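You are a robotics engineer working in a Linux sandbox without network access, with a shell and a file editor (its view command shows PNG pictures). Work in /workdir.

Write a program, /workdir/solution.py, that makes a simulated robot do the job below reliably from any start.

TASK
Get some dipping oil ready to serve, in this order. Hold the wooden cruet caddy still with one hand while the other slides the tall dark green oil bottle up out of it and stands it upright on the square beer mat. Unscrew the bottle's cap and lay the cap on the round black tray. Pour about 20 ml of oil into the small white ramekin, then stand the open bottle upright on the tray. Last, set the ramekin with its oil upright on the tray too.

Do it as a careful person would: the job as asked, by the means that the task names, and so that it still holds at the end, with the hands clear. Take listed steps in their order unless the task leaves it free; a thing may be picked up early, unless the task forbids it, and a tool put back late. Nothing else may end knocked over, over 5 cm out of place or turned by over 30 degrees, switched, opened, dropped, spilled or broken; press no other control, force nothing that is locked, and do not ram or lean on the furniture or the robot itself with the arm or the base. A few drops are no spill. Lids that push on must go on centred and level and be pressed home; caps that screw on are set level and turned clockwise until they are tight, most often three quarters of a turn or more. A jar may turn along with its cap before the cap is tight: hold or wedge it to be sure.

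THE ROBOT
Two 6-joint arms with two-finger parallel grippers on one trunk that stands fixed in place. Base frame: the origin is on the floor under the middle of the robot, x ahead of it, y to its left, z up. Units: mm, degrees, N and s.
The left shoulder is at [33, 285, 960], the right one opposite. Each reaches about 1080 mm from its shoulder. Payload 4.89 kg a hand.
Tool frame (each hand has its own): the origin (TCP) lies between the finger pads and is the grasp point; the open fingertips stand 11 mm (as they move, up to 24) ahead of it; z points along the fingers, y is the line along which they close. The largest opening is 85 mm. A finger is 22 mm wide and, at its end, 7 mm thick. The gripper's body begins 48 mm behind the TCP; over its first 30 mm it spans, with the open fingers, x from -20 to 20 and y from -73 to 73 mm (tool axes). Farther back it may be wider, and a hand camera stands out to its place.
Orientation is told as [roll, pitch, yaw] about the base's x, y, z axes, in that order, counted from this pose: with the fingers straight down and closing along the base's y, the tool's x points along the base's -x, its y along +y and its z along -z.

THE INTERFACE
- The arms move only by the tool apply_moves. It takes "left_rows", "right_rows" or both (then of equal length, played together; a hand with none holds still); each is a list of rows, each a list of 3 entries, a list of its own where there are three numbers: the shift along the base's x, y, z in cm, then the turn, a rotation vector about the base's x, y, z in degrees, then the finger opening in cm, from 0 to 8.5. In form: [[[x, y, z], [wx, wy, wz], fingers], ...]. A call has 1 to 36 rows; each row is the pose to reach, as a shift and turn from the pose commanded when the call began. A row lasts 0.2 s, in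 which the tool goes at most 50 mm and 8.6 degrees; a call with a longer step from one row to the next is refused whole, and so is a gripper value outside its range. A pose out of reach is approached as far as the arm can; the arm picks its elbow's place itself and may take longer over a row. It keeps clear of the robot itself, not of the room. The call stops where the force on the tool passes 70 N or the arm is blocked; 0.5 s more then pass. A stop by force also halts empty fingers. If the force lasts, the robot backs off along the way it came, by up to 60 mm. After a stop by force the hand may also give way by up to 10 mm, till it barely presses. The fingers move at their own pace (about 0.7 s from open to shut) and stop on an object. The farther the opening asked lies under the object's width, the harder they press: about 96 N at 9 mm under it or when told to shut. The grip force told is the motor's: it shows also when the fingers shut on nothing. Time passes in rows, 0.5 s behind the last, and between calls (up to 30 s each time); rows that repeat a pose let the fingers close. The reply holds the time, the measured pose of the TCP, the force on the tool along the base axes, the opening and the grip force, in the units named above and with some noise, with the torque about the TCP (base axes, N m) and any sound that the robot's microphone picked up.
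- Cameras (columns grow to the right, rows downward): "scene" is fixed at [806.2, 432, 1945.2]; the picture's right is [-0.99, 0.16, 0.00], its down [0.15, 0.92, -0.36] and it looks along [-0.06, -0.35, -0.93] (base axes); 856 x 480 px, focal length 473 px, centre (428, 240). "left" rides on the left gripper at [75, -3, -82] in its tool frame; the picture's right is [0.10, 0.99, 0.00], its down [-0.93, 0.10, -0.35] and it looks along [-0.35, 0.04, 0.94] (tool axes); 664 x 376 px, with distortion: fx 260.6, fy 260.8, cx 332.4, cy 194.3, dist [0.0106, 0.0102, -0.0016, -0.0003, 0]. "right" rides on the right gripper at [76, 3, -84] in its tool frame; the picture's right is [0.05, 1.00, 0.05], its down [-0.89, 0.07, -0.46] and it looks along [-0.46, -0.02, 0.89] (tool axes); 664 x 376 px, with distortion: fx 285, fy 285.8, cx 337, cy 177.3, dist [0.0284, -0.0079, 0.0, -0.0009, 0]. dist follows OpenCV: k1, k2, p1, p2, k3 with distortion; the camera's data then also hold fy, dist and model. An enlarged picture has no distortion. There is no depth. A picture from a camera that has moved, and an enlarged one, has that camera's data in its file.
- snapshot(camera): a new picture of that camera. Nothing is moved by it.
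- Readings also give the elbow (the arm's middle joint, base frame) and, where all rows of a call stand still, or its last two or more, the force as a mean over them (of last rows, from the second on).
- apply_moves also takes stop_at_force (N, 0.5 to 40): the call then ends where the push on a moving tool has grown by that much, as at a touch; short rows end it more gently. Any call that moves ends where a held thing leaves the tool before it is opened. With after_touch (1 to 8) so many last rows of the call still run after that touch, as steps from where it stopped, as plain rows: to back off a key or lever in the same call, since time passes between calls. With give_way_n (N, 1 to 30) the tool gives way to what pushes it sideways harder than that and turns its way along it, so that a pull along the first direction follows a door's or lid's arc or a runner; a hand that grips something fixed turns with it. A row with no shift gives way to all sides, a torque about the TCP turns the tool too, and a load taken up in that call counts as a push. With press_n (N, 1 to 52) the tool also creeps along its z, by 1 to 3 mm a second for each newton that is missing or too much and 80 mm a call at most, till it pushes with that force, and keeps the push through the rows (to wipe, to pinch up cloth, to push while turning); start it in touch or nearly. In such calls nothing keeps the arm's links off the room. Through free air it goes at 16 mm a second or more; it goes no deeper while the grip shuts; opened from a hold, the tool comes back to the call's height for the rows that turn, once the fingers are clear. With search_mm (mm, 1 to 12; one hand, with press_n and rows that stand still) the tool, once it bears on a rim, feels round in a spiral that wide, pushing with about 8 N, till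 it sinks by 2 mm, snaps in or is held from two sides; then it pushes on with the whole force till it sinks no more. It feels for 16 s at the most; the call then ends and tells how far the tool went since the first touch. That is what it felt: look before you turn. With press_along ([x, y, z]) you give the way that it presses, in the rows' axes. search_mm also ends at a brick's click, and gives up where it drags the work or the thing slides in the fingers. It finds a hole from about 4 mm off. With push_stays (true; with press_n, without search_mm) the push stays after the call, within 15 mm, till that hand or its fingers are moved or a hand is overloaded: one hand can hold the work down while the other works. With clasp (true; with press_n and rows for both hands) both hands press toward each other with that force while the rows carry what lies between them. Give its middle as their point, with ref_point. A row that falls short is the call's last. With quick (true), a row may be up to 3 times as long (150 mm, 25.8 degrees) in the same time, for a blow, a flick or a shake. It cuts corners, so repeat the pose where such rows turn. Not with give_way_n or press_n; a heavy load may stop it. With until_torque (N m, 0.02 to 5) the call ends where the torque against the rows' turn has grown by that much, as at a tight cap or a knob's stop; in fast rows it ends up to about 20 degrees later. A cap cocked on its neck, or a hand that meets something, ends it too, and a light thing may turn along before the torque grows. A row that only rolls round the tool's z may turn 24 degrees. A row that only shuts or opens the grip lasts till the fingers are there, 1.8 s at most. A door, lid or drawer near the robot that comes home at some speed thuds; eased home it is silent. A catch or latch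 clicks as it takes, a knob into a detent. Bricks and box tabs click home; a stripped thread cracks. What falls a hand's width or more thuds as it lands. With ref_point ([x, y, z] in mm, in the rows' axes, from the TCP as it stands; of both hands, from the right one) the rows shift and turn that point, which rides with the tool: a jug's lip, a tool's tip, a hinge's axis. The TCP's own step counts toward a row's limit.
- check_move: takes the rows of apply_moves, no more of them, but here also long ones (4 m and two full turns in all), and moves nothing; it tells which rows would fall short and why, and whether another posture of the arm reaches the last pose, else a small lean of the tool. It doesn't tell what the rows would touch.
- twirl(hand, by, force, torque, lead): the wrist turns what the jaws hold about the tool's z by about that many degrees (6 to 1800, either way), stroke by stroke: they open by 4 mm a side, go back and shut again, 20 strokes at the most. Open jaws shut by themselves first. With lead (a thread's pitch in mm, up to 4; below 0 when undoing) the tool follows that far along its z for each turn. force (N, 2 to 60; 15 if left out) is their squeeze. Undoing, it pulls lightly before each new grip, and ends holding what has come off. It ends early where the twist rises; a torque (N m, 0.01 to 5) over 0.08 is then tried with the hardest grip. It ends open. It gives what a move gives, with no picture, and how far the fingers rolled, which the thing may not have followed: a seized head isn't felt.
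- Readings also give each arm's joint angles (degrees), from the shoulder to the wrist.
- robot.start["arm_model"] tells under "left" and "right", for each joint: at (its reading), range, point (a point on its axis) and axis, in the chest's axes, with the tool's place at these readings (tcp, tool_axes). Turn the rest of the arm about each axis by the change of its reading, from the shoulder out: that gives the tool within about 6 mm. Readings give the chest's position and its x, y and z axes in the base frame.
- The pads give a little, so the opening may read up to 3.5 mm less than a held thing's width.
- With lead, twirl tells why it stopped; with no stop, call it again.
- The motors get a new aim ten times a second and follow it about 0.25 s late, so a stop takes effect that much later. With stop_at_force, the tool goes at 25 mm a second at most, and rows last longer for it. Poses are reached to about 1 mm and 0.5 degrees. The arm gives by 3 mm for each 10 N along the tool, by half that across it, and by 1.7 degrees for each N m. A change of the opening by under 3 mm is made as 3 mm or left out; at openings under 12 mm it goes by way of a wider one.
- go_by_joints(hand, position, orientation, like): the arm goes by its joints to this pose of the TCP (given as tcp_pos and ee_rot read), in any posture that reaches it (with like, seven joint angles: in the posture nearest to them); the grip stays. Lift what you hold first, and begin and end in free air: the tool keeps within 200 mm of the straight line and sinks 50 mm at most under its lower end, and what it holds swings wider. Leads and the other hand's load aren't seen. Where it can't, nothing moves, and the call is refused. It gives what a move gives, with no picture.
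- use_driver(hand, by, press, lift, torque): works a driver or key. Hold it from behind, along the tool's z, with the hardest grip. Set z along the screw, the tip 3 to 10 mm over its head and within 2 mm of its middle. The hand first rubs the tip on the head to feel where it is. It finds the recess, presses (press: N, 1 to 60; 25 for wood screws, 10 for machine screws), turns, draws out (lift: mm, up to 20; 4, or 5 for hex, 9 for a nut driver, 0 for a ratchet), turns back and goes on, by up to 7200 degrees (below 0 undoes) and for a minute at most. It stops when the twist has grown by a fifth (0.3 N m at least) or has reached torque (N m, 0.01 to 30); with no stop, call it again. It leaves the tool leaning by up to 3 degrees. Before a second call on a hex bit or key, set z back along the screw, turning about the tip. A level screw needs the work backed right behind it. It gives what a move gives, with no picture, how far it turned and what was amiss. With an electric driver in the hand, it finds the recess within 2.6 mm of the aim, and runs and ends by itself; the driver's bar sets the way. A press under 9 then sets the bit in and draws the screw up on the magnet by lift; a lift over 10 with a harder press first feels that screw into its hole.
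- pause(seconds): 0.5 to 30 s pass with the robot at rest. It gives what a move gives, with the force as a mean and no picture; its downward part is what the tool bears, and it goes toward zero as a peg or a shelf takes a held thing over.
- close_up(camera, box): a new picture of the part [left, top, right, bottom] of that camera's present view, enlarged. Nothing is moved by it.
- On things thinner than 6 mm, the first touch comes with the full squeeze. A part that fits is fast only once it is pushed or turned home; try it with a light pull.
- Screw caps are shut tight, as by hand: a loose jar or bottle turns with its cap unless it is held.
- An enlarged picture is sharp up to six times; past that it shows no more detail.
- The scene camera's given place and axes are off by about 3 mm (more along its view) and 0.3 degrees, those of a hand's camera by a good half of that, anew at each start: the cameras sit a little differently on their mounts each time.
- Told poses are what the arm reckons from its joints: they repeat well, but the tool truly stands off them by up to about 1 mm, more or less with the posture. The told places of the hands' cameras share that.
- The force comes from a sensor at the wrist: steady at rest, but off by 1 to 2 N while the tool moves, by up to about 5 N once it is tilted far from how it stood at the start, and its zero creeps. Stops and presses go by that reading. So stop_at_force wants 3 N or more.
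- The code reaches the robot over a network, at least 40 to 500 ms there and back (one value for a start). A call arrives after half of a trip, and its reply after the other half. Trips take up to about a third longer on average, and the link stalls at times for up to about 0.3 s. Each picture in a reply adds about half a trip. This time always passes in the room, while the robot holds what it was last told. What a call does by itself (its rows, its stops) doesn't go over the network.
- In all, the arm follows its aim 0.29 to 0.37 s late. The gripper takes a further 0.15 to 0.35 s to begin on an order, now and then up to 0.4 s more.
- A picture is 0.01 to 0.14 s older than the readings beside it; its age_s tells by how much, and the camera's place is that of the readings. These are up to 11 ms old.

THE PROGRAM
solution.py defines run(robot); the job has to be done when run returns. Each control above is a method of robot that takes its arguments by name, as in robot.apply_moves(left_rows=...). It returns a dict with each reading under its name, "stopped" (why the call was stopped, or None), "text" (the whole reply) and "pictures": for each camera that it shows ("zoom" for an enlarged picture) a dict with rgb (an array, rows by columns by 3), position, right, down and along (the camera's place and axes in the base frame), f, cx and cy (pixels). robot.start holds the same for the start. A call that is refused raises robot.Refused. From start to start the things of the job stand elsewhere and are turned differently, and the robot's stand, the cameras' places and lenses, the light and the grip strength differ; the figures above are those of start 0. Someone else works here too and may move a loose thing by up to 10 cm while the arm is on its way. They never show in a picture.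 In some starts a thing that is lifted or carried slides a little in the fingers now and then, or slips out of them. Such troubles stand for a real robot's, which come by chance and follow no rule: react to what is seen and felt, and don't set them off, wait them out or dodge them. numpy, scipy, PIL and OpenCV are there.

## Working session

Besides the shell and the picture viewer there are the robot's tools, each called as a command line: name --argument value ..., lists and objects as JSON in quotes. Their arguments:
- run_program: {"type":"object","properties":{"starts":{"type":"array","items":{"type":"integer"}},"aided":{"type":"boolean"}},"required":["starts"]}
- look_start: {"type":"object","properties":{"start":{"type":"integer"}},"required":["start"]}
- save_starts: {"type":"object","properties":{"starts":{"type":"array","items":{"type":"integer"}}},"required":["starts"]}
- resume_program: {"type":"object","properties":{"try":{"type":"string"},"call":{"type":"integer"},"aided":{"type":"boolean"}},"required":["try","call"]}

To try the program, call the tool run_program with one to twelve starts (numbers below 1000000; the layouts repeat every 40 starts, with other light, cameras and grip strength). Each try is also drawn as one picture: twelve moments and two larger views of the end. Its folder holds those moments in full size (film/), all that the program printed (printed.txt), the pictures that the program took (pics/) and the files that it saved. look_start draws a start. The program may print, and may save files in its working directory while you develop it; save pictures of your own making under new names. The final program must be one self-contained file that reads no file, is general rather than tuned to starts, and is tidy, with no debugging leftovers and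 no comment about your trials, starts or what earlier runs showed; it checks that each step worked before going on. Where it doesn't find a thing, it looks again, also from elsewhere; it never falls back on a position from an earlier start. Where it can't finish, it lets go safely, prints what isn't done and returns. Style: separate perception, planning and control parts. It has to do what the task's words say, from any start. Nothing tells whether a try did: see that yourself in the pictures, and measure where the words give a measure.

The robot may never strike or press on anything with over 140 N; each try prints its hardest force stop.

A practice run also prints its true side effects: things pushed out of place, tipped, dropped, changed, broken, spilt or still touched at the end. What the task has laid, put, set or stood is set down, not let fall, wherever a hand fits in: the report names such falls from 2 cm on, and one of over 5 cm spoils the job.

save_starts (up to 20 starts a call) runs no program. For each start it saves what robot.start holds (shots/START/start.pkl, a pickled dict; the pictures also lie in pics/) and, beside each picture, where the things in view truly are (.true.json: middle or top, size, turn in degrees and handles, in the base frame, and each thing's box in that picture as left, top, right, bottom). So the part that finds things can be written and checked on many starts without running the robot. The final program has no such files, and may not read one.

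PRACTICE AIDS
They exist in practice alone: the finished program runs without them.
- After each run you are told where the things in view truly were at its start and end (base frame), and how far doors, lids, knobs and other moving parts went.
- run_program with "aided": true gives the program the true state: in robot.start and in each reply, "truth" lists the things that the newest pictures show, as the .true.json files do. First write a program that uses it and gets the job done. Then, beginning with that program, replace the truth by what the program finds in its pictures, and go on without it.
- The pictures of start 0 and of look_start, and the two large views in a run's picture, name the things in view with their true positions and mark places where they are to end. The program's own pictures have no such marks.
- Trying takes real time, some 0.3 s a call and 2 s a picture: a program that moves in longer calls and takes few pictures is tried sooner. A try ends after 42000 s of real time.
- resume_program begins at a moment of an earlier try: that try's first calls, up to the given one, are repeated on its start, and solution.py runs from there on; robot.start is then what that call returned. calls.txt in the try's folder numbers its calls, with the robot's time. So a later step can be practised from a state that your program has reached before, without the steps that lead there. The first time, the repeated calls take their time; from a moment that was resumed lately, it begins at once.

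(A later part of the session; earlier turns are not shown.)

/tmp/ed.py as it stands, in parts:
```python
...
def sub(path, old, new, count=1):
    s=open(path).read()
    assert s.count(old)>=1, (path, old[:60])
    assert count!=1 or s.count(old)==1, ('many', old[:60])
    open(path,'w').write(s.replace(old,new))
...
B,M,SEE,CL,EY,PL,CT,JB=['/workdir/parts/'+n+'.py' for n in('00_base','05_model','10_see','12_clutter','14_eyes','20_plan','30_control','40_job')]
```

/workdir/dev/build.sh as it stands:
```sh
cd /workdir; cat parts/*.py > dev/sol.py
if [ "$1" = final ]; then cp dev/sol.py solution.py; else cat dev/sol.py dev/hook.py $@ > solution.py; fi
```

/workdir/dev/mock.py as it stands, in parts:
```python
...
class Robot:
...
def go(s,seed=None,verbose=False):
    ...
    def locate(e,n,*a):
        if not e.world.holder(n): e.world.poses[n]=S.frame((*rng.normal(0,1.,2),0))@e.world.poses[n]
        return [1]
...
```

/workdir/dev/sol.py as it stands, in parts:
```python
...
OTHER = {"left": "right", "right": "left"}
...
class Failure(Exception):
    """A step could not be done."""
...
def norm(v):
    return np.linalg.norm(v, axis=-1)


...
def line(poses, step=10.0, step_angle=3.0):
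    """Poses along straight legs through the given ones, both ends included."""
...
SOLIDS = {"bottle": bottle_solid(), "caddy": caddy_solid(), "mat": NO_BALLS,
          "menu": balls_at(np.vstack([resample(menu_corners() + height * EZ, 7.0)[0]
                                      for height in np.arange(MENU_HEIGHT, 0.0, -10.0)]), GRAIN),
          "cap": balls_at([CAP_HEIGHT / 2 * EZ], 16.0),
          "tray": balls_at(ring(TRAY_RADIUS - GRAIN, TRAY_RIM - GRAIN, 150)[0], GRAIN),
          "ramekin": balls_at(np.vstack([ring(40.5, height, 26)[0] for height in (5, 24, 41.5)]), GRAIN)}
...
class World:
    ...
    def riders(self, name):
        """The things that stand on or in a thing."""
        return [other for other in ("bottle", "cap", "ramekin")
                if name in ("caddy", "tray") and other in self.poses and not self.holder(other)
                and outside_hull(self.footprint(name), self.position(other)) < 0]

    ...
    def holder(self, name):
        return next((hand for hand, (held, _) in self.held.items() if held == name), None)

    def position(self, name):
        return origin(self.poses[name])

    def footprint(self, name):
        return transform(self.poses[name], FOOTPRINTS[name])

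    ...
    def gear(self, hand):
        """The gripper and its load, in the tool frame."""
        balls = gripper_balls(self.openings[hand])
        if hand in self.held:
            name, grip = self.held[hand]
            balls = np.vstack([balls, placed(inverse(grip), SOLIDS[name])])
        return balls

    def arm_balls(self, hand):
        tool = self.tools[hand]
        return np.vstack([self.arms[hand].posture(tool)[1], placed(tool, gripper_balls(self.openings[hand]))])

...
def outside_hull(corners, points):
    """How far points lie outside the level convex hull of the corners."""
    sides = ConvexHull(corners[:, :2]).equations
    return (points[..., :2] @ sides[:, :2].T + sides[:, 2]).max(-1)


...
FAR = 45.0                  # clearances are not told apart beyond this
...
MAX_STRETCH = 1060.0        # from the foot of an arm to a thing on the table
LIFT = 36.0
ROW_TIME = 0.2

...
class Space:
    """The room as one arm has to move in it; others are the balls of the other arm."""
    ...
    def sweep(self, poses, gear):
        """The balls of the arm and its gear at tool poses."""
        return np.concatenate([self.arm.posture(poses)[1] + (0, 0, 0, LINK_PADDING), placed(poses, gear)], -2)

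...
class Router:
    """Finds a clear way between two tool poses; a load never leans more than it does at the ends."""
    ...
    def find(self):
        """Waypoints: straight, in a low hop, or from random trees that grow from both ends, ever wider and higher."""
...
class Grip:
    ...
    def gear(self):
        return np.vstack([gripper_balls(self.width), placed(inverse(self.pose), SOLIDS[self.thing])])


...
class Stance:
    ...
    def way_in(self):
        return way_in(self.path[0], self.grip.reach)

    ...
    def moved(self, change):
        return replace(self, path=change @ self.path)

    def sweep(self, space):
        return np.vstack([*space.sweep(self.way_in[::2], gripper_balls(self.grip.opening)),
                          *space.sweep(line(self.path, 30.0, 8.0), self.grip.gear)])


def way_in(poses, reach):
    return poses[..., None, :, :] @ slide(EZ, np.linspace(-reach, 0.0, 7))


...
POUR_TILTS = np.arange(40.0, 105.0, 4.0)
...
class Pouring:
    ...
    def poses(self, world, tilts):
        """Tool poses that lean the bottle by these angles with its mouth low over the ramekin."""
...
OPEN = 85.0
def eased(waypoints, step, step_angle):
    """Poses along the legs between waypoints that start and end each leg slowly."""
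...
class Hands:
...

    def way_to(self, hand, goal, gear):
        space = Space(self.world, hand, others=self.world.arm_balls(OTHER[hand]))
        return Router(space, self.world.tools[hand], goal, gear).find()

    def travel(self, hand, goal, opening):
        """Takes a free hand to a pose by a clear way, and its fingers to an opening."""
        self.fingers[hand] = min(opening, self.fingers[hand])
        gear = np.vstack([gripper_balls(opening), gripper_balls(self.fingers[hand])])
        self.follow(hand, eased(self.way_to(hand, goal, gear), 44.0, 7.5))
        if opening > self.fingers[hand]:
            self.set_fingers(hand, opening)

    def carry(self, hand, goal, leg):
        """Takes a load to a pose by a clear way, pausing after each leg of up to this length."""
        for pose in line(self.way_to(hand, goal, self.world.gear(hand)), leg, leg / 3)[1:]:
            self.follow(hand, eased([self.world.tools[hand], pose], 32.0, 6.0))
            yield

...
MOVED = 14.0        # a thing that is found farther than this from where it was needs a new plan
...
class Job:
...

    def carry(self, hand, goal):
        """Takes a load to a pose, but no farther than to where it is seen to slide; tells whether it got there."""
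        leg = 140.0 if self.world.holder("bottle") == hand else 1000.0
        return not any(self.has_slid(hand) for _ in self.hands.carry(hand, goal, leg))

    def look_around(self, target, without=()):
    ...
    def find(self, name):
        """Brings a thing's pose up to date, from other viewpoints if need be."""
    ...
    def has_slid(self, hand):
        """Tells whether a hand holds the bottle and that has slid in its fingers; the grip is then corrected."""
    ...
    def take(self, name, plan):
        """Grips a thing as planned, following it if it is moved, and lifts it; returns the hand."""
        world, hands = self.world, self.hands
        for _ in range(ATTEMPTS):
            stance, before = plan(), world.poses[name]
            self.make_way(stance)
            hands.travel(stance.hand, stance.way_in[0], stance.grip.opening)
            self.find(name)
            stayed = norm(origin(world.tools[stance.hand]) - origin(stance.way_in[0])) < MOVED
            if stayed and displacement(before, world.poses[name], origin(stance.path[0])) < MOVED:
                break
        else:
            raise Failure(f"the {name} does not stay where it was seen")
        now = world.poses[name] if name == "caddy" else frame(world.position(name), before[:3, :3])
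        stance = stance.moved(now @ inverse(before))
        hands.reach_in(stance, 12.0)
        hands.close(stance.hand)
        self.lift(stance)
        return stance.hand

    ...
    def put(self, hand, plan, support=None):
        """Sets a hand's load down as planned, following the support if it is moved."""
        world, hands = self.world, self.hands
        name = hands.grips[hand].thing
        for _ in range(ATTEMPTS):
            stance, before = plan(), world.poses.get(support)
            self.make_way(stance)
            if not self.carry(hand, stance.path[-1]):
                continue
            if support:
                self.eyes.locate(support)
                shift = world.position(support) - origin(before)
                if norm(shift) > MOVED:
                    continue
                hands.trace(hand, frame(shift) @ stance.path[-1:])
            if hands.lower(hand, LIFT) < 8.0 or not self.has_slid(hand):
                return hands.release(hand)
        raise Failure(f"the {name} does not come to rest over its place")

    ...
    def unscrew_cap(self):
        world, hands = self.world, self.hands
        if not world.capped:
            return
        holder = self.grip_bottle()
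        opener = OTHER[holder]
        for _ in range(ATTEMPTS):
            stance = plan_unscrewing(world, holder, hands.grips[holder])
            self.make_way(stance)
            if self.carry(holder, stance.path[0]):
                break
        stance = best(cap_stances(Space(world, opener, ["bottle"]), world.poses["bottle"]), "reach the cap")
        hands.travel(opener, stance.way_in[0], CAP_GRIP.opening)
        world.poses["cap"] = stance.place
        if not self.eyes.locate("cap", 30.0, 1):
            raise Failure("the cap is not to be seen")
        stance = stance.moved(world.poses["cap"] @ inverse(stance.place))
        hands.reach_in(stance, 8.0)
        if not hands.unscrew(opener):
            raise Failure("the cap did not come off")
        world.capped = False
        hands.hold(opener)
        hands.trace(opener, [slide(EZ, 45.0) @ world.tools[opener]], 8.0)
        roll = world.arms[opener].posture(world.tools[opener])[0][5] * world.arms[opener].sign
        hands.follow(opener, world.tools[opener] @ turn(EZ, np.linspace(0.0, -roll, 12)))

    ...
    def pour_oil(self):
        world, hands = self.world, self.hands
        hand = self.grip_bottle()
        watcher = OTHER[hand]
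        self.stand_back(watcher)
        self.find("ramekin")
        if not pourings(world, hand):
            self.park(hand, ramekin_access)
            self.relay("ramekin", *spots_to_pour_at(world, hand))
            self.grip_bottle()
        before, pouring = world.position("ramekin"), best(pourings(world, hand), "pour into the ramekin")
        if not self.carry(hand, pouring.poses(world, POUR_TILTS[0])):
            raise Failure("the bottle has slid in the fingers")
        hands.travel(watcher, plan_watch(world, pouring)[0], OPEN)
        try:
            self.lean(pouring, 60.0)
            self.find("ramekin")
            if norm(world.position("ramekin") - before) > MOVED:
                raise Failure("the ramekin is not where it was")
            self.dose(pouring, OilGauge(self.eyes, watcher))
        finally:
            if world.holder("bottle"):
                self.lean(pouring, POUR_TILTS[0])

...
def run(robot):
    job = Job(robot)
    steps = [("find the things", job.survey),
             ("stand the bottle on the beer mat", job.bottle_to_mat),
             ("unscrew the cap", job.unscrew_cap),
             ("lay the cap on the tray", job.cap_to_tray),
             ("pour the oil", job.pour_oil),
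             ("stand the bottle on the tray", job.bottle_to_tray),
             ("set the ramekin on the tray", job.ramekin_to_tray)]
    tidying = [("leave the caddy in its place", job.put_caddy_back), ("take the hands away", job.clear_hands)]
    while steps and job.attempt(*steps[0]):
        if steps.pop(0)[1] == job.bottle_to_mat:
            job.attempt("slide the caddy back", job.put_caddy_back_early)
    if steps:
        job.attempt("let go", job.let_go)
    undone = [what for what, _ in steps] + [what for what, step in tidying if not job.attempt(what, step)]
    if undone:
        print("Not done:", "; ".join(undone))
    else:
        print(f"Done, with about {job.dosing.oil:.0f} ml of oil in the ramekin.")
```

```bash
cd /workdir && cat parts/10_see.py parts/12_clutter.py
```

```text
# =============================================================================
# Perception
# =============================================================================

class View:
    """A picture with the camera that took it."""

    def __init__(self, camera, picture):
        self.camera = camera
        self.rgb = np.asarray(picture["rgb"])
        self.size = np.array(self.rgb.shape[1::-1])
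        axes = np.column_stack([picture["right"], picture["down"], picture["along"]])
        self.pose = frame(picture["position"], Rotation.from_matrix(axes).as_matrix())
        self.focal = np.array([picture["f"], picture.get("fy", picture["f"])], float)
        self.centre = np.array([picture["cx"], picture["cy"]], float) - 0.5
        self.distortion = picture.get("dist")

    @property
    def eye(self):
        return origin(self.pose)

    def project(self, points):
        """Pixel coordinates and depths of points."""
        local = (np.asarray(points, float) - self.eye) @ self.pose[:3, :3]
        xy = local[..., :2] / np.maximum(local[..., 2:], 1.0)
        if self.distortion is not None:
            k1, k2, p1, p2, k3 = self.distortion
            x, y = np.moveaxis(np.clip(xy, -1.5, 1.5), -1, 0)
            r2 = x * x + y * y
            xy = xy * (1 + r2 * (k1 + r2 * (k2 + r2 * k3)))[..., None] + np.stack(
                [2 * p1 * x * y + p2 * (r2 + 2 * x * x), p1 * (r2 + 2 * y * y) + 2 * p2 * x * y], -1)
        return xy * self.focal + self.centre, local[..., 2]

    def pixels_per_mm(self, point):
        return self.focal[0] / max(self.project(point)[1], 40.0)

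    def log_colour(self, shrink=1.0, blur=1.0):
        """The picture in logarithms, where shade and colour cast only add a constant."""
        rgb = self.rgb.astype(np.float32)
        if shrink < 1.0:
            rgb = cv2.resize(rgb, None, fx=shrink, fy=shrink, interpolation=cv2.INTER_AREA)
        return np.log(cv2.GaussianBlur(rgb, (0, 0), blur) + 12.0)

    def nearness(self, balls):
        """For each pixel, 1 / the distance of the nearest of the balls (x, y, z, radius) that it shows."""
        image = np.zeros(self.rgb.shape[:2], np.float32)
        balls = balls[self.project(balls[:, :3])[1] > balls[:, 3] + 5.0]
        sight, distances = unit(balls[:, :3] - self.eye), norm(balls[:, :3] - self.eye)
        across = unit(np.cross(sight, self.pose[:3, 1]))
        circle = heading(np.arange(0, 360, 30))[:, :2] @ np.stack([across, np.cross(sight, across)], 1)
        corners = np.clip(self.project(balls[:, None, :3] + balls[:, None, 3:] * circle)[0], -2e4, 2e4)
        for index in np.argsort(-distances):
            cv2.fillConvexPoly(image, corners[index].round().astype(np.int32), 1 / distances[index])
        return cv2.dilate(image, np.ones((3, 3), np.uint8))

    def shows(self, points, nearness):
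        """Which of the points are in the picture, with nothing nearer in front of them."""
        return sample(nearness, self.project(points)[0], 1) * (norm(points - self.eye) + 20.0) < 1


def sample(image, uv, outside=None):
    """Bilinear samples of an image; beyond its border they repeat it, or take the value given."""
    flat = uv.reshape(-1, 2).astype(np.float32)
    padded = np.resize(flat, (len(flat) // 1024 + 1, 1024, 2))
    border = cv2.BORDER_REPLICATE if outside is None else cv2.BORDER_CONSTANT
    values = cv2.remap(image.astype(np.float32, copy=False), padded, None, cv2.INTER_LINEAR,
                       borderMode=border, borderValue=(outside or 0,) * 4)
    return values.reshape((-1,) + image.shape[2:])[:len(flat)].reshape(uv.shape[:-1] + image.shape[2:])


# How the inner side of an edge differs from the outer one, as weights of log red, green and blue.
WHITER, LIGHTER, DARKER, GREYER, WARMER, UNLIKE = range(6)
CONTRASTS = np.array([(0, .4, .6), (.6, .4, 0), (-.6, -.2, -.2), (-1.3, .1, .7),
                      (1.3, .5, -1.5), (.4, .3, .3)], np.float32)


class Outline:
    """The edges by which a thing is recognised.

    Each is a point and a direction on a rod; the edge is that rod's right-hand
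    silhouette.  It shows when the line of sight has a positive share along its facing.
    The roughness is how far the edges that a picture shows may lie off on the whole;
    the chance is the share of them that mere grain may seem to have; the step is how
    finely it has to be searched for.
    """

    def __init__(self, *pieces, roughness=0.3, chance=0.3, step=4.0):
        self.roughness, self.chance, self.step = roughness, chance, step
        columns = [np.concatenate(column) for column in zip(*pieces)]
        self.points, self.tangents, self.radii, self.kinds, self.facings = columns
        self.middle = (self.points.min(0) + self.points.max(0)) / 2

    @staticmethod
    def piece(curve, kind, radius=0.0, facing=(0, 0, 0)):
        points, tangents = curve
        return (points, tangents, np.broadcast_to(radius, len(points)),
                np.full(len(points), kind), np.broadcast_to(facing, points.shape))

    @staticmethod
    def rod(curve, kind, radius):
        return [Outline.piece((curve[0], sign * curve[1]), kind, radius) for sign in (1, -1)]

    def about(self, point):
        """The same outline in a frame whose origin is that point."""
        other = copy(self)
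        other.points, other.middle = self.points - point, self.middle - point
        return other

    def seen(self, view, pose):
        """Edge points, their pixels, outward pixel normals, and which of them show."""
        centres = transform(pose, self.points)
        sight = unit(centres - view.eye)
        tangents = unit(rotate(pose, self.tangents))
        outward = np.cross(sight, tangents)
        points = centres + self.radii[:, None] * unit(outward)
        uv, depth = view.project(points)
        along = unit(view.project(points + tangents)[0] - uv)
        shows = ((np.sum(rotate(pose, self.facings) * sight, -1) >= 0)
                 & (norm(outward) > 0.22) & (depth > 30.0))
        return points, uv, np.stack([-along[..., 1], along[..., 0]], -1), shows


def radial(curve):
    return unit(curve[0] * (1, 1, 0))


def ramekin_outline():
    rim = ring(RAMEKIN_RADIUS - RAMEKIN_BEAD, RAMEKIN_HEIGHT - RAMEKIN_BEAD, 56)
    foot = ring(40.2, 3.0, 40)
    return Outline(Outline.piece(rim, WHITER, RAMEKIN_BEAD, radial(rim) - 0.06 * EZ),
                   Outline.piece((rim[0][::2], -rim[1][::2]), UNLIKE, RAMEKIN_BEAD, -radial(rim)[::2]),
                   Outline.piece(foot, WHITER, 3.0, -radial(foot) + 0.1 * EZ))


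def mat_outline():
    corners = np.array(rectangle(MAT_HALF, MAT_HALF, MAT_THICKNESS))
    return Outline(*[Outline.piece(resample([0.88 * a + 0.12 * b, 0.12 * a + 0.88 * b], 6.0), WHITER)
                     for a, b in zip(corners[:-1], corners[1:])])


def tray_outline():
    return Outline(Outline.piece(ring(TRAY_RADIUS - 2.0, TRAY_RIM - 2.0, 72), GREYER, 2.0), roughness=2.0)


def caddy_outline():
    pieces = Outline.rod(resample(handle_curve(), 22.0), WARMER, ROD_RADIUS)
    inner = resample(rectangle(*(CADDY_HALF - CADDY_BOARD), CADDY_WALL - 1.0)[::-1], 19.0)
    outer = resample(rectangle(*CADDY_HALF, CADDY_WALL - 1.0), 20.5)
    return Outline(*pieces, Outline.piece(inner, LIGHTER),
                   Outline.piece(outer, UNLIKE, facing=np.cross(outer[1], EZ)), roughness=1.0)


def bottle_outline(capped, lowest=0.0):
    """The bottle from a height up: a caddy hides what is below its wall."""
    axis = resample([(lowest + 10.0) * EZ, 284.0 * EZ], 9.0)
    pieces = Outline.rod(axis, DARKER, np.interp(axis[0][:, 2], *BOTTLE_PROFILE.T))
    if capped:
        top = ring(CAP_RADIUS - 0.3, CAP_TOP, 16)
        pieces += Outline.rod(resample([297.0 * EZ, 314.0 * EZ], 5.0), UNLIKE, CAP_RADIUS)
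        pieces += [Outline.piece(top, UNLIKE, facing=facing) for facing in (-EZ, -radial(top))]
    else:
        lip, along = ring(11.0, BOTTLE_HEIGHT, 16)
        pieces += Outline.rod(resample([288.5 * EZ, 292.5 * EZ], 1.0), WHITER, COLLAR_RADIUS)
        pieces += [Outline.piece(ring(10.3, BOTTLE_HEIGHT, 28), DARKER, facing=-EZ),
                   Outline.piece((lip, -along), DARKER, facing=EZ - 0.5 * unit(lip * (1, 1, 0)))]
    if not lowest:
        foot = ring(26.5, 1.0, 20)
        pieces.append(Outline.piece(foot, DARKER, facing=-radial(foot)))
    return Outline(*pieces, roughness=0.8)


def cap_outline():
    return Outline(Outline.piece(ring(CAP_RADIUS - 0.2, CAP_HEIGHT, 28), UNLIKE),
                   *Outline.rod(resample([3.0 * EZ, 20.0 * EZ], 4.0), UNLIKE, CAP_RADIUS), chance=0.52)


def menu_outline():
    corners, up, pieces = menu_corners(), MENU_HEIGHT * EZ, []
    for panel, (a, b) in enumerate(zip(corners[:-1], corners[1:])):
        borders = [(a, b), (b + up, a + up)] + [[(a + up, a)], [], [(b, b + up)]][panel]
        for border, side in product(borders, (1, -1)):
            step = 14.0 if border[0][2] == border[1][2] else 28.0
            pieces.append(Outline.piece(resample(border[::side], step), WHITER, facing=side * np.cross(EZ, b - a)))
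    return Outline(*pieces, step=10.0)


OUTLINES = {"ramekin": ramekin_outline(), "mat": mat_outline(), "tray": tray_outline(),
            "caddy": caddy_outline(), "cap": cap_outline(), "menu": menu_outline()}
SEARCH_TILE, DIRECTIONS = 60.0, 24
PULL_REACHES = (7.0, 5.0, 4.0, 3.0, 2.0, 2.0)
SLIDE = "xzYX"      # how the bottle can shift and turn between fingers that close along its y
NO_SLIDE = np.array([1.0, 1.0, 0.15, 0.05])     # how far it may be off, in these ways, without having slid,
BODY_SLIDE = np.array([5.0, 20.0, 6.0, 0.05])   # after a slide,
TAPER_SLIDE = np.array([6.0, 3.0, 14.0, 5.0])   # and when the fingers have caught it by its shoulder
IN_VIEW = 0.35      # the least share of an outline that has to show


def edge_agreement(colour, kind, normals, at=None, faint=0.02):
    """How well the gradient of one contrast fits outward normals: 0 .. 1, at pixels or everywhere."""
    channel = colour @ CONTRASTS[kind]
    slope = np.dstack([cv2.Sobel(channel, cv2.CV_32F, *order, scale=-1 / 8) for order in ((1, 0), (0, 1))])
    if at is not None:
        slope = sample(slope, at)
    slope /= np.sqrt(np.sum(slope * slope, -1, keepdims=True) + np.float32(faint ** 2))
    cosine = slope @ normals.T.astype(np.float32) if at is None else np.sum(slope * normals, -1)
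    square = np.square(cosine if kind == UNLIKE else np.maximum(cosine, 0))
    return square * square


def nudge(pose, freedom, amounts):
    """A pose changed in its own frame: shifted (x, y, z), turned (X, Y, Z), or made wider (w) or taller (t) in percent."""
    for letter, amount in zip(freedom, amounts):
        if letter in "wt":
            pose = pose @ frame(axes=np.diag(1 + amount / 100 * (EZ if letter == "t" else EX + EY)))
        else:
            axis = np.eye(3)["xyz".index(letter.lower())]
            pose = pose @ (slide(axis, amount) if letter.islower() else turn(axis, amount))
    return pose


def nearest_edges(colour, outline, uv, normals, reach):
    """For each edge of an outline: how many pixels outward the picture's edge lies, and its strength."""
    offsets = np.linspace(-reach, reach, 33)
    profile = np.exp(sample(colour, uv[:, None] + offsets[:, None] * normals[:, None]))
    profile /= profile.mean(1, keepdims=True)
    slope = -np.gradient(np.einsum("msc,mc->ms", profile, CONTRASTS[outline.kinds]), offsets, axis=1)
    slope = np.where(outline.kinds[:, None] == UNLIKE, np.abs(slope), slope)
    peaks = (slope[:, 1:-1] >= slope[:, :-2]) & (slope[:, 1:-1] > slope[:, 2:])
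    merit = peaks * np.maximum(slope[:, 1:-1], 0) * (1 - 0.7 * (offsets[1:-1] / reach) ** 2)
    rows, peak = np.arange(len(uv)), merit.argmax(1) + 1
    before, top, after = (slope[rows, peak + k] for k in (-1, 0, 1))
    fraction = np.clip(0.5 * (after - before) / np.maximum(2 * top - before - after, 1e-6), -1, 1)
    return offsets[peak] + fraction * (offsets[1] - offsets[0]), merit.max(1)


@dataclass
class Sighting:
    """Where a camera saw a thing or, with no camera, where it is remembered."""
    pose: np.ndarray
    doubt: np.ndarray       # covariance of the position
    match: float = 0.6      # share of the edges in sight that were found
    in_sight: float = 1.0   # share of the outline that nothing hides
    camera: str = None
    chance: float = 0.3

    @property
    def merit(self):
        return (self.match - self.chance) * self.in_sight ** 0.5

    @property
    def convincing(self):
        return self.in_sight > IN_VIEW and self.merit > 0.25


class Look:
    """An outline laid over a view near a pose; the balls may hide parts of it."""

    def __init__(self, view, outline, pose, balls):
        self.view, self.outline = view, outline
        middle = transform(pose, outline.middle[None])[0]
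        self.distance, self.scale = norm(middle - view.eye), view.pixels_per_mm(middle)
        self.colour, self.nearness = view.log_colour(blur=max(0.7, 0.4 * self.scale)), view.nearness(balls)
        self.camera_doubt = 1.5 + 0.003 * self.distance
        self.shrink = min(1.0, 2.0 / outline.step / self.scale)

    @cached_property
    def votes(self):
        """For each kind and direction of edge, a coarse map of where the view shows one; the last kind is blank."""
        colour = self.view.log_colour(self.shrink, 1.0)
        height, width = colour.shape[:2]
        mask = cv2.resize(self.nearness, (width, height), interpolation=cv2.INTER_NEAREST)[..., None] * self.distance < 1
        normals = heading(np.arange(DIRECTIONS) * 360.0 / DIRECTIONS)[:, :2]
        votes = np.zeros((len(CONTRASTS) + 1, DIRECTIONS, height + 2, width + 2), np.int8)
        for kind in np.unique(self.outline.kinds):
            votes[kind, :, 1:-1, 1:-1] = np.moveaxis((edge_agreement(colour, kind, normals) - 0.2) * 100 * mask, -1, 0)
        return votes

    def scores(self, poses, steps=np.zeros((1, 2))):
        """The votes for the outline at each of the poses, shifted by each of the level steps."""
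        points, uv, normal, shows = self.outline.seen(self.view, poses)
        if np.mean(np.all((uv > 0) & (uv < self.view.size), -1)) < 0.15:
            return np.zeros((len(poses), len(steps)), np.int32)
        height, width = self.votes.shape[2:]
        drift = np.stack([self.view.project(points + axis)[0] - uv for axis in (EX, EY)], -1) * self.shrink
        pixel = np.float32((uv + 0.5) * self.shrink + 1.0)[..., None] + np.float32(drift) @ np.float32(steps.T)
        direction = np.round(azimuth(normal) * DIRECTIONS / 360.0).astype(int) % DIRECTIONS
        layer = np.where(shows, self.outline.kinds, len(CONTRASTS)) * DIRECTIONS + direction
        index = (np.int32(layer[..., None]) * height + np.int32(np.clip(pixel[..., 1, :], 0, height - 1))) * width
        index += np.int32(np.clip(pixel[..., 0, :], 0, width - 1))
        return self.votes.take(index).sum(1, dtype=np.int32)

    def pulls(self, pose, freedom, reach, offset=0.0):
        """For each edge: how far the view's edge lies outward, its weight, and how far the freedoms move it.

        Two more freedoms follow those named: the offset of the whole outline to the right and down, in mm.
        """
        points, uv, normals, shows = self.outline.seen(self.view, pose)
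        moved = [self.outline.seen(self.view, nudge(pose, letter, [0.1]))[1] - uv for letter in freedom]
        uv = uv + offset * self.scale
        gap, strength = nearest_edges(self.colour, self.outline, uv, normals, max(reach * self.scale, 2.0))
        weight = shows * self.view.shows(points, self.nearness) * np.minimum(strength / 0.03, 1.0)
        return gap / self.scale, weight, np.c_[np.einsum("kmc,mc->mk", moved, normals) / (0.1 * self.scale), normals]

    def tally(self, pose, offset=0.0):
        """Which edges face the camera, which of these nothing hides, and which of those the view has."""
        points, uv, normals, shows = self.outline.seen(self.view, pose)
        uv = uv + offset * self.scale
        gap, strength = nearest_edges(self.colour, self.outline, uv, normals, max(3.0 * self.scale, 2.5))
        agreement = np.zeros(len(uv))
        for kind in np.unique(self.outline.kinds):
            own = self.outline.kinds == kind
            agreement[own] = edge_agreement(self.colour, kind, normals[own], (uv + gap[:, None] * normals)[own], 0.012)
        visible = shows & self.view.shows(points, self.nearness)
        return shows, visible, visible & (strength > 0) & (np.abs(gap) < 0.5 + 1.2 * self.scale) & (agreement > 0.5)

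    def refine(self, pose, freedom):
        """Pulls the outline onto the edges of the view."""
        for reach in PULL_REACHES:
            gap, weight, slope = self.pulls(pose, freedom, reach)
            pose = nudge(pose, freedom, robust_step(gap, weight, slope[:, :-2], reach, np.full(len(freedom), 0.01)))
        shows, visible, found = self.tally(pose)
        slope = self.pulls(pose, "xyz" + freedom.strip("xyz"), 0.0)[2][found, :-2]
        slope /= (self.outline.roughness + 0.1 / self.scale) * max(shows.sum(), 1) ** 0.5
        doubt = np.linalg.inv(slope.T @ slope + 1e-4 * np.eye(slope.shape[1]))[:3, :3]
        doubt = pose[:3, :3] @ doubt @ pose[:3, :3].T + self.camera_doubt ** 2 * np.eye(3)
        return Sighting(pose, doubt, found.sum() / max(visible.sum(), 1), visible.sum() / max(shows.sum(), 1),
                        self.view.camera, self.outline.chance)

    def sight(self, poses, reach, freedom):
        """The best fit of the outline at the first of the poses or near any."""
        return max((self.refine(pose, freedom) for pose in (poses[0], *search([self], poses, reach))),
                   key=lambda fit: fit.merit)


def search(looks, poses, reach, keep=3):
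    """The poses, each shifted level by up to reach (x, y), that get the most votes in the looks."""
    reach, matches, found = np.broadcast_to(reach, 2), [], []
    steps = grid(*[spread(min(half, SEARCH_TILE / 2), looks[0].outline.step) for half in reach])
    for tile in grid(spread(reach[0], SEARCH_TILE), spread(reach[1], SEARCH_TILE)):
        total = sum(look.scores(frame((*tile, 0)) @ poses, steps) for look in looks)
        which, step = np.unravel_index(total.argmax(), total.shape)
        matches.append((total.max(), frame((*tile + steps[step], 0)) @ poses[which]))
    for score, pose in sorted(matches, key=lambda match: -match[0]):
        if score > 0 and len(found) < keep and all(norm(origin(pose - other)) > 15.0 for other in found):
            found.append(pose)
    return found


def robust_step(gap, weight, slope, reach, stiffness, so_far=0.0):
    """The change that best closes most of the gaps, against springs that pull all changes back to nothing."""
    change = np.zeros(len(stiffness))
    for _ in range(6):
        trusted = slope.T * weight / (1 + ((gap - slope @ change) / (0.35 * reach)) ** 2) ** 2
        change = np.linalg.solve(trusted @ slope + np.diag(stiffness), trusted @ gap - stiffness * so_far)
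    return change


def settle(looks, pose, freedom, play, guess=0.0):
    """Pulls an outline, with about this play, onto the edges of several looks; returns the merit and the change."""
    count = len(freedom)
    stiffness = (2.0 / np.r_[play, np.repeat([look.camera_doubt for look in looks], 2)]) ** 2
    amounts = np.r_[guess + np.zeros(count), np.zeros(2 * len(looks))]
    offsets = amounts[count:].reshape(-1, 2)
    for reach in PULL_REACHES:
        moved = nudge(pose, freedom, amounts)
        gaps, weights, slopes = zip(*[look.pulls(moved, freedom, reach, at) for look, at in zip(looks, offsets)])
        slope = np.c_[np.vstack(slopes)[:, :count], block_diag(*[part[:, count:] for part in slopes])]
        amounts += robust_step(np.concatenate(gaps), np.concatenate(weights), slope, reach, stiffness, amounts)
    _, visible, found = np.hstack([look.tally(nudge(pose, freedom, amounts), at) for look, at in zip(looks, offsets)])
    return found.sum() - 0.3 * visible.sum() - 0.15 * stiffness @ amounts ** 2, amounts[:count]


def fit_slide(looks, pose, play):
    """How the bottle has slid, with about this play, and how many more edges fit that way than with no slide."""
    guesses = grid(*map(spread, 3.0 * play, (4.0, 4.0, 1.2, 1.5)))
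    poses = pose @ frame(guesses[:, :2] @ (EX, EZ)) @ turn(EY, guesses[:, 2]) @ turn(EX, guesses[:, 3])
    scores = sum(look.scores(poses)[:, 0] for look in looks) / 100 - 0.3 * norm(guesses / play) ** 2
    fits, guess = [], np.zeros(4)
    for _ in range(5):
        fits.append(settle(looks, pose, SLIDE, play, guess))
        scores[norm((guesses - guess) / play) < 0.9] = -np.inf
        guess = guesses[scores.argmax()]
    merit, amounts = max(fits, key=lambda fit: fit[0])
    return amounts, merit - settle(looks, pose, SLIDE, NO_SLIDE)[0]


def variants(name, pose):
    """The ways a thing can be turned where it stands, and what a fit may change about them."""
    if name == "caddy":
        return pose @ turn(EZ, np.arange(0.0, 180.0, 5.0)), "xyZ"
    if name == "mat":
        return pose @ turn(EZ, np.arange(0.0, 90.0, 7.5)), "xyZ"
    return pose[None], "xy"


TABLE_X, TABLE_Y = np.arange(440.0, 1350.0, 8.0), np.arange(-800.0, 1000.0, 8.0)
TABLE_REACH = np.ptp(TABLE_X) / 2, np.ptp(TABLE_Y) / 2


def outside_hull(corners, points):
    """How far points lie outside the level convex hull of the corners."""
    sides = ConvexHull(corners[:, :2]).equations
    return (points[..., :2] @ sides[:, :2].T + sides[:, 2]).max(-1)


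def speck_contrast(view, feet):
    """How much a patch of the cap's size, at each of these places, differs from an even ground around it."""
    colour = view.log_colour(blur=max(0.7, view.pixels_per_mm(feet.mean(0))))
    inner, outer = (sample(colour, view.project(feet[:, None] + circle)[0])
                    for circle in (np.vstack([ring(3.0, 20.0, 4)[0], ring(9.0, 20.0, 10)[0]]), ring(32.0, 20.0, 16)[0]))
    ground = np.median(outer, 1, keepdims=True)
    return norm(np.maximum(inner - ground, 0.4 * (ground - inner))).mean(1) - np.percentile(norm(outer - ground), 75, 1)


def lying_cap(view, foot):
    """The sighting, near a place, of the cap on its side: a patch of fine ribs that run along its axis."""
    steps = spread(36.0, 0.25)
    feet = foot + grid(steps, steps, [0.0])
    patch = sample(view.log_colour(blur=0.7)[..., 1], view.project(feet + 18.0 * EZ)[0]).reshape(len(steps), -1)
    along_x, along_y = np.gradient(patch - cv2.GaussianBlur(patch, (0, 0), 4.0))
    ribs = np.dstack([along_y ** 2 - along_x ** 2, -2 * along_x * along_y])     # their direction, at twice the angle
    ribs /= norm(ribs)[..., None] + 0.012 ** 2
    ribs = cv2.GaussianBlur(ribs, (0, 0), 24.0, borderType=cv2.BORDER_CONSTANT).reshape(-1, 2)
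    middle, sight = norm(ribs).argmax(), view.eye - foot
    doubt = (2.0 + 7.0 * norm(sight[:2]) / sight[2]) ** 2 * np.eye(3)
    return Sighting(upright(feet[middle], azimuth(ribs[middle]) / 2), doubt, norm(ribs[middle]), 1.0, view.camera, 0.17)


def find_menu(views, table_z, balls):
    """The pose of the standing menu that best fits all the views, or None; the balls may hide parts of it."""
    outline, middle = OUTLINES["menu"], frame((TABLE_X.mean(), TABLE_Y.mean(), table_z))
    poses = np.array([nudge(middle, "Zwt", (yaw, size, size)) for yaw, size in product(range(0, 180, 6), (-6, 0, 6))])
    fits = [(30.0, None)]
    for pose in search([Look(view, outline, middle, balls) for view in views], poses, TABLE_REACH, 5):
        looks = [Look(view, outline, pose, balls) for view in views]
        for _ in range(4):
            merit, amounts = settle(looks, pose, "xyZwt", (10.0, 10.0, 5.0, 3.0, 3.0))
            pose = nudge(pose, "xyZwt", amounts)
            fits.append((merit, pose))
    return max(fits, key=lambda fit: fit[0])[1]


def looks_bare(view, feet, balls):
    """Which of these places on the table a view shows with no sharp edge near them."""
    sharp = cv2.morphologyEx(view.log_colour(blur=0.7), cv2.MORPH_GRADIENT, np.ones((3, 3)))[..., 1] > 0.3
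    near = cv2.dilate(np.uint8(sharp), cv2.getStructuringElement(cv2.MORPH_ELLIPSE, (7, 7)))
    return view.shows(feet, view.nearness(balls)) & (sample(near, view.project(feet)[0]) < 0.5)
```

```bash
cd /workdir && cp -r parts /tmp/parts_before_halt && cat dev/ed.py && cat > /tmp/e1.py <<'EOF'
import sys; sys.path.insert(0, 'dev')
from ed import *
sub(PL, '''LIFT = 36.0
''', '''MAX_STRAY = 105.0           # how far someone may move a thing while an arm is on its way to it
LIFT = 36.0
''')
sub(PL, '''@dataclass
class Grip:''', '''def cut_short(space, way, gear, name):
    """The first part of a way, which is clear wherever a thing may have been moved with what stands on it."""
    world = space.world
    tops = {part: world.table_z + SOLIDS[part][:, 2].max(initial=0.0) for part in (name, *world.riders(name))}
    for leg in range(1, len(way)):
        path = line(way[leg - 1:leg + 1], 12.0, 3.5)
        balls = space.sweep(path, gear)
        near = np.any([(outside_hull(world.footprint(part), balls) - balls[..., 3] < MAX_STRAY)
                       & (balls[..., 2] - balls[..., 3] < top + FAR) for part, top in tops.items()], (0, 2))
        if near.any():
            return [*way[:leg], path[max(near.argmax() - 1, 0)]]
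    return way


@dataclass
class Grip:''')
sub(CT, '''    def way_to(self, hand, goal, gear):
        space = Space(self.world, hand, others=self.world.arm_balls(OTHER[hand]))
        return Router(space, self.world.tools[hand], goal, gear).find()

    def travel(self, hand, goal, opening):''', '''    def way_to(self, hand, goal, gear, short_of):
        space = Space(self.world, hand, others=self.world.arm_balls(OTHER[hand]))
        way = Router(space, self.world.tools[hand], goal, gear).find()
        return cut_short(space, way, gear, short_of) if short_of else way

    def travel(self, hand, goal, opening, short_of=None):''')
sub(CT, 'eased(self.way_to(hand, goal, gear), 44.0, 7.5)', 'eased(self.way_to(hand, goal, gear, short_of), 44.0, 7.5)')
sub(CT, 'def carry(self, hand, goal, leg):', 'def carry(self, hand, goal, leg, short_of=None):')
sub(CT, 'self.way_to(hand, goal, self.world.gear(hand)), leg', 'self.way_to(hand, goal, self.world.gear(hand), short_of), leg')
sub(JB, '''    def carry(self, hand, goal):
        """Takes a load to a pose, but no farther than to where it is seen to slide; tells whether it got there."""
        leg = 140.0 if self.world.holder("bottle") == hand else 1000.0
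        return not any(self.has_slid(hand) for _ in self.hands.carry(hand, goal, leg))
''', '''    def go(self, hand, goal, opening=OPEN, short_of=None):
        """Takes a hand to a pose, but no farther than to where a load is seen to slide; tells whether it got there."""
        if hand not in self.world.held:
            self.hands.travel(hand, goal, opening, short_of)
            return True
        leg = 140.0 if self.world.holder("bottle") == hand else 1000.0
        return not any(self.has_slid(hand) for _ in self.hands.carry(hand, goal, leg, short_of))

    def approach(self, name, hand, goal, opening=OPEN):
        """Goes to a pose by a thing, unless a look from short of it shows that the thing has been moved."""
        before = self.world.position(name)
        if not self.go(hand, goal, opening, name):
            return False
        self.eyes.locate(name)
        return norm(self.world.position(name) - before) < MOVED and self.go(hand, goal, opening)
''')
sub(JB, '''            hands.travel(stance.hand, stance.way_in[0], stance.grip.opening)
            self.find(name)
''', '''            if not self.approach(name, stance.hand, stance.way_in[0], stance.grip.opening):
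                continue
            self.find(name)
''')
sub(JB, '''            if not self.carry(hand, stance.path[-1]):
                continue
''', '''            if not (self.approach(support, hand, stance.path[-1]) if support else self.go(hand, stance.path[-1])):
                continue
''')
sub(JB, 'if self.carry(holder, stance.path[0]):', 'if self.go(holder, stance.path[0]):')
sub(JB, '''        if not self.carry(hand, pouring.poses(world, POUR_TILTS[0])):
            raise Failure("the bottle has slid in the fingers")
''', '''        if not self.approach("ramekin", hand, pouring.poses(world, POUR_TILTS[0])):
            raise Failure("the bottle has slid in the fingers, or the ramekin has been moved")
''')
sub(JB, '''             ("set the ramekin on the tray", job.ramekin_to_tray)]''', '''             ("set the ramekin on the tray", job.ramekin_to_tray),
             ("leave the bottle standing on the tray", job.bottle_to_tray)]''')
EOF
python /tmp/e1.py && grep -n "self.carry" parts/*.py; sh dev/build.sh dev/moved.py; cat dev/mockall.sh; cat dev/mock.py | head -120
```

```text
import re
def sub(path, old, new, count=1):
    s=open(path).read()
    assert s.count(old)>=1, (path, old[:60])
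    assert count!=1 or s.count(old)==1, ('many', old[:60])
    open(path,'w').write(s.replace(old,new))
def between(path, start, end, new):
    s=open(path).read();a=s.index(start);b=s.index(end,a) if end else len(s)
    open(path,'w').write(s[:a]+new+s[b:])
B,M,SEE,CL,EY,PL,CT,JB=['/workdir/parts/'+n+'.py' for n in('00_base','05_model','10_see','12_clutter','14_eyes','20_plan','30_control','40_job')]
# sh dev/mockall.sh layouts... : runs the mock on two cores, prints troubles; full output in /tmp/m.txt
cd /workdir; export OMP_NUM_THREADS=1 OPENBLAS_NUM_THREADS=1
echo "$@" | xargs -n 2 -P 2 python dev/mock.py > /tmp/m1.txt 2>&1
cat /tmp/m1.txt | tr '\n' '~' | sed 's/ *~ *!!/ !!/g' | tr '~' '\n' | sort -n > /tmp/m.txt
grep '!!' /tmp/m.txt | sed -E 's/!!Not done.*/FAIL/; s/Trying to [^:]*://g; s/no way was found to/NOWAY/g; s/ sim[0-9]*//; s/\([0-9]+\)//g; s/ the / /g; s/(SLIDE[^ ]* )\1/\1/g; s/(!![^!]*)\1+/\1/g' | cut -c1-300; echo "$(grep -c '!!' /tmp/m.txt) troubled, $(grep -c 'Not done\|File ' /tmp/m.txt) failed of $(wc -l < /tmp/m.txt)"
"""Kinematic mock of the whole job on saved layouts: python dev/mock.py [-p seed] starts"""
import sys,time,traceback;sys.path.insert(0,'/workdir/dev')
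from common import *
import sol as S
from scipy.spatial.transform import Rotation as Rot
class Robot:
    class Refused(Exception):pass
    def __init__(s,d):
        s.start=d;s.P={h:S.tool_pose(d,h) for h in S.HANDS};s.w={h:85. for h in S.HANDS};s.t=0;s.block={h:0 for h in S.HANDS};s.minclear=99;s.maxz=0
    def reply(s):
        r={'stopped':None,'time_s':s.t,'text':''}
        for h in S.HANDS:
            r[h+'_tcp_pos']=S.origin(s.P[h]);r[h+'_ee_rot']=Rot.from_matrix((s.P[h]@S.FINGERS_DOWN)[:3,:3]).as_euler('xyz',degrees=True);r[h+'_grip_width']=s.w[h];r[h+'_force']=[0,0,0];r[h+'_moment']=[0,0,0]
        return r
    def apply_moves(s,left_rows=None,right_rows=None,**k):
        h='left' if left_rows else 'right';rows=left_rows or right_rows;P0=s.P[h];assert len(rows)<=36
        for d,w,g in rows:
            P=S.frame(S.origin(P0)+10*np.array(d),Rot.from_rotvec(w,degrees=True).as_matrix()@P0[:3,:3]);tb=S.turn_between(s.P[h],P)
            assert S.norm(S.origin(P)-S.origin(s.P[h]))<50 and (S.norm(tb)<8.6 or abs(tb@P[:3,2])>.999*S.norm(tb) and S.norm(tb)<24),(d,w,tb)
            s.P[h]=P;s.w[h]=max(g*10,s.block[h])
        s.t+=.2*len(rows)+.8
        return s.reply()
    def pause(s,seconds): s.t+=seconds;return s.reply()
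    def twirl(s,hand,**k):
        s.P[hand]=s.P[hand]@S.turn(S.EZ,-150);s.w[hand]=s.block[hand]=27.3;s.t+=20;return dict(s.reply(),stopped='it has come off its thread and is still held')
ORD=[s for s in range(40) if s not in(9,24)]
def layout(s):
    """0..39 saved; 1000+ random ordinary; 5000+ random, seen from the table's other side"""
    def saved(b):
        T=load(b)[1];P={n:tpose(S,T[NAMES[n]]) for n in NAMES}
        for n in('bottle','ramekin','tray'): P[n]=S.frame(S.origin(P[n]))
        P['tray']=S.nudge(P['tray'],'w',[T['round tray']['size'][0]/3.5-100]);P['menu']=np.load(f'/workdir/dev/cache/menu{b%40}.npy');return P
    four=('mat','tray','ramekin','caddy');mid=lambda P:np.mean([S.origin(P[n]) for n in four],0)
    def low(P):
        m=mid(P);c=S.grid(np.arange(900,1400,8.),np.arange(-300,1300,8.),[P['caddy'][2,3]]);x=(P['menu'][0,3]+1140)/2;y=(m[1]+P['menu'][1,3]-160)/2
        return c[np.any([S.norm((c[:,:2]-(x+a,y+b))/r)<1 for a,b,r in((20,500,(90,90)),(-70,640,(50,90)),(160,370,45),(90,290,30),(190,230,35))],0)]
    if s<1000:
        P=saved(s)
        if s%40 in(9,24): P.pop('menu');return P,np.load(f'/workdir/dev/cache/clutter{s%40}.npy')
        L=low(P)
    else:
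        rng=np.random.default_rng(s)
        while True:
            B,O=saved(rng.choice(ORD)),saved(rng.choice(ORD));P=dict(B);L=low(B)
            for n in four+('menu',): P[n]=S.frame((*rng.normal(0,(25,45) if n in('tray','menu') else (55,70)),0))@B[n]
            P['caddy']=P['caddy']@S.turn(S.EZ,rng.uniform(0,360));P['menu']=P['menu']@S.turn(S.EZ,rng.normal(0,15));P['bottle']=S.frame(S.origin(P['caddy']@S.inverse(O['caddy'])@O['bottle']))
            F={n:S.transform(P[n],S.FOOTPRINTS[n]) for n in four};E={n:S.resample(np.vstack([f,f[:1]]),6)[0] for n,f in F.items()};E['menu']=S.transform(P['menu'],S.resample(S.menu_corners(),6)[0]);E['low']=L
            if min(S.outside_hull(F[a],E[b]).min() for a in F for b in E if a!=b)<10: continue
            if not all(lo<P[n][0,3]<hi for n,lo,hi in(('caddy',760,1040),('mat',680,1115),('ramekin',595,985),('tray',660,925))): continue
            if min(f[:,0].min() for f in F.values())<min(S.transform(B[n],S.FOOTPRINTS[n])[:,0].min() for n in four)-30 or min(P['mat'][1,3],P['ramekin'][1,3])<-420 or P['tray'][1,3]>790: continue
            if s>=5000:
                R=S.upright((1775+rng.uniform(-20,20),mid(P)[1]+rng.normal(120,70),0),180);P={n:R@p for n,p in P.items()};L=S.transform(R,L)
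                for n in('bottle','ramekin','tray'): P[n]=P[n]@S.turn(S.EZ,180)
            if all(min(S.norm(P[n][:2,3]-(60,y)) for y in(-420,420))<1066 for n in('mat','ramekin','bottle')): break
    return P,np.vstack([S.placed(P.pop('menu'),S.SOLIDS['menu']),*S.balls_at(L+np.arange(S.CLUTTER_HEIGHT,0,-20.)[:,None,None]*S.EZ,S.GRAIN)])
def make_world(W,s):
    P,W.clutter=layout(s);b=P.pop('bottle');W.poses=P;W.table_z=P['caddy'][2,3];W.outline_work(W.clutter[W.clutter[:,2]>W.table_z+200]);P['bottle']=b;return W
def go(s,seed=None,verbose=False):
    d,T=load(s%40);R=Robot(d);log=LOG[0]=[];rng=np.random.default_rng(s+(seed or 0))
    def survey(job):
        JOB[0]=job;make_world(job.world,s)
        for h in S.HANDS: job.stand_back(h)
    def locate(e,n,*a):
        if not e.world.holder(n): e.world.poses[n]=S.frame((*rng.normal(0,1.,2),0))@e.world.poses[n]
        return [1]
    S.Job.survey=survey;S.Eyes.locate=locate
    S.Eyes.bottle_slide=lambda *a:None
    class G:
        def __init__(s,e,c,*a): s.v=0;s.e=e;W=e.world;r=S.origin(W.tools[c]@W.arms[c].mount)-W.position('ramekin');log.append(f'watch({S.norm(r):.0f},{90-S.angle_between(r,S.EZ):.0f},{S.wrap(S.azimuth(r)-S.azimuth(W.position("bottle")-W.position("ramekin"))):.0f})')
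        def read(s):
            if S.angle_between(s.e.world.poses['bottle'][:3,2],S.EZ)>83 or s.v: s.v+=3
            return s.v
    S.OilGauge=G
    def close_on(self,hand): grip=self.grips[hand];R.block[hand]=grip.width;orig['close_on'](self,hand);log.append(f'{hand[0].upper()}+{grip.thing[:3]}({self.world.arms[hand].leeway(self.world.arms[hand].posture(R.P[hand])[0]):.0f})')
    def lower(self,hand,drop): self.trace(hand,[S.slide(S.EZ,-drop)@R.P[hand]]);log.append(f'{hand[0].upper()}-({self.world.arms[hand].leeway(self.world.arms[hand].posture(R.P[hand])[0]):.0f})');return 0.
    def release(self,hand): R.block[hand]=0;orig['release'](self,hand)
    def best(o,w):
        b=orig['best'](o,w)
        if w.startswith('draw'): log.append(f'm{b.merit:.0f} lean{S.angle_between((b.path[-1]@S.inverse(b.grip.pose))[:3,2],S.EZ):.0f}')
        if w.startswith('slide'): c=b.path[[0,-1]]@S.inverse(b.grip.pose);log.append(f'SLIDE({S.norm(S.origin(c[1]-c[0])):.0f},{S.turn_between(*c)[2]:.0f})')
        return b
    S.Hands.close=close_on;S.Hands.lower=lower;S.Hands.release=release;S.best=best
    S.print=lambda *a:log.append('\n     !!'+' '.join(a)) if not a[0].startswith('Done') else None
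    t=time.time()
    try: S.run(R)
    except Exception: log.append('!!'+' | '.join(traceback.format_exc().splitlines()[-4:]))
    print(f'{s:2d} cpu{time.time()-t:.0f} sim{R.t:.0f}',' '.join(log),flush=True)
np.set_printoptions(linewidth=250,precision=0,suppress=True)
_route=S.Router.find
def route(r):
    t=time.time();self=r.space
    try:
        w=_route(r);z=S.origin(np.array(w))[:,2]
        if self.hand in self.world.held and z.max()-max(z[0],z[-1])>60: LOG[0].append(f'HIGH{z.max()-max(z[0],z[-1]):.0f}{self.world.held[self.hand][0][0]}')
        return w
    finally:
        if time.time()-t>3 and '-v' in sys.argv:
            e=r.ends;print('   slow route %.1f'%(time.time()-t),self.hand,self.world.held.get(self.hand,[0])[0],S.origin(e).ravel(),S.azimuth(e[:,:3,2]),self.arm.posture(e)[0].ravel(),r.end_room,S.origin(self.world.tools[S.OTHER[self.hand]]),self.world.position('bottle'))
S.Router.find=route;LOG=[0];JOB=[0]
orig={'close_on':S.Hands.close,'release':S.Hands.release,'best':S.best}
if __name__=='__main__':
    a=[x for x in sys.argv[1:] if x!='-v'];seed=None
    if a[0]=='-p': seed=int(a[1]);a=a[2:]
    S.ATTEMPTS=3
    for s in map(int,a): go(s,seed)
```

```bash
cd /workdir && time sh dev/mockall.sh $(seq 0 39)
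```

```text
0 troubled, 0 failed of 40
real	6m21.450s
user	12m8.029s
sys	0m15.679s
```

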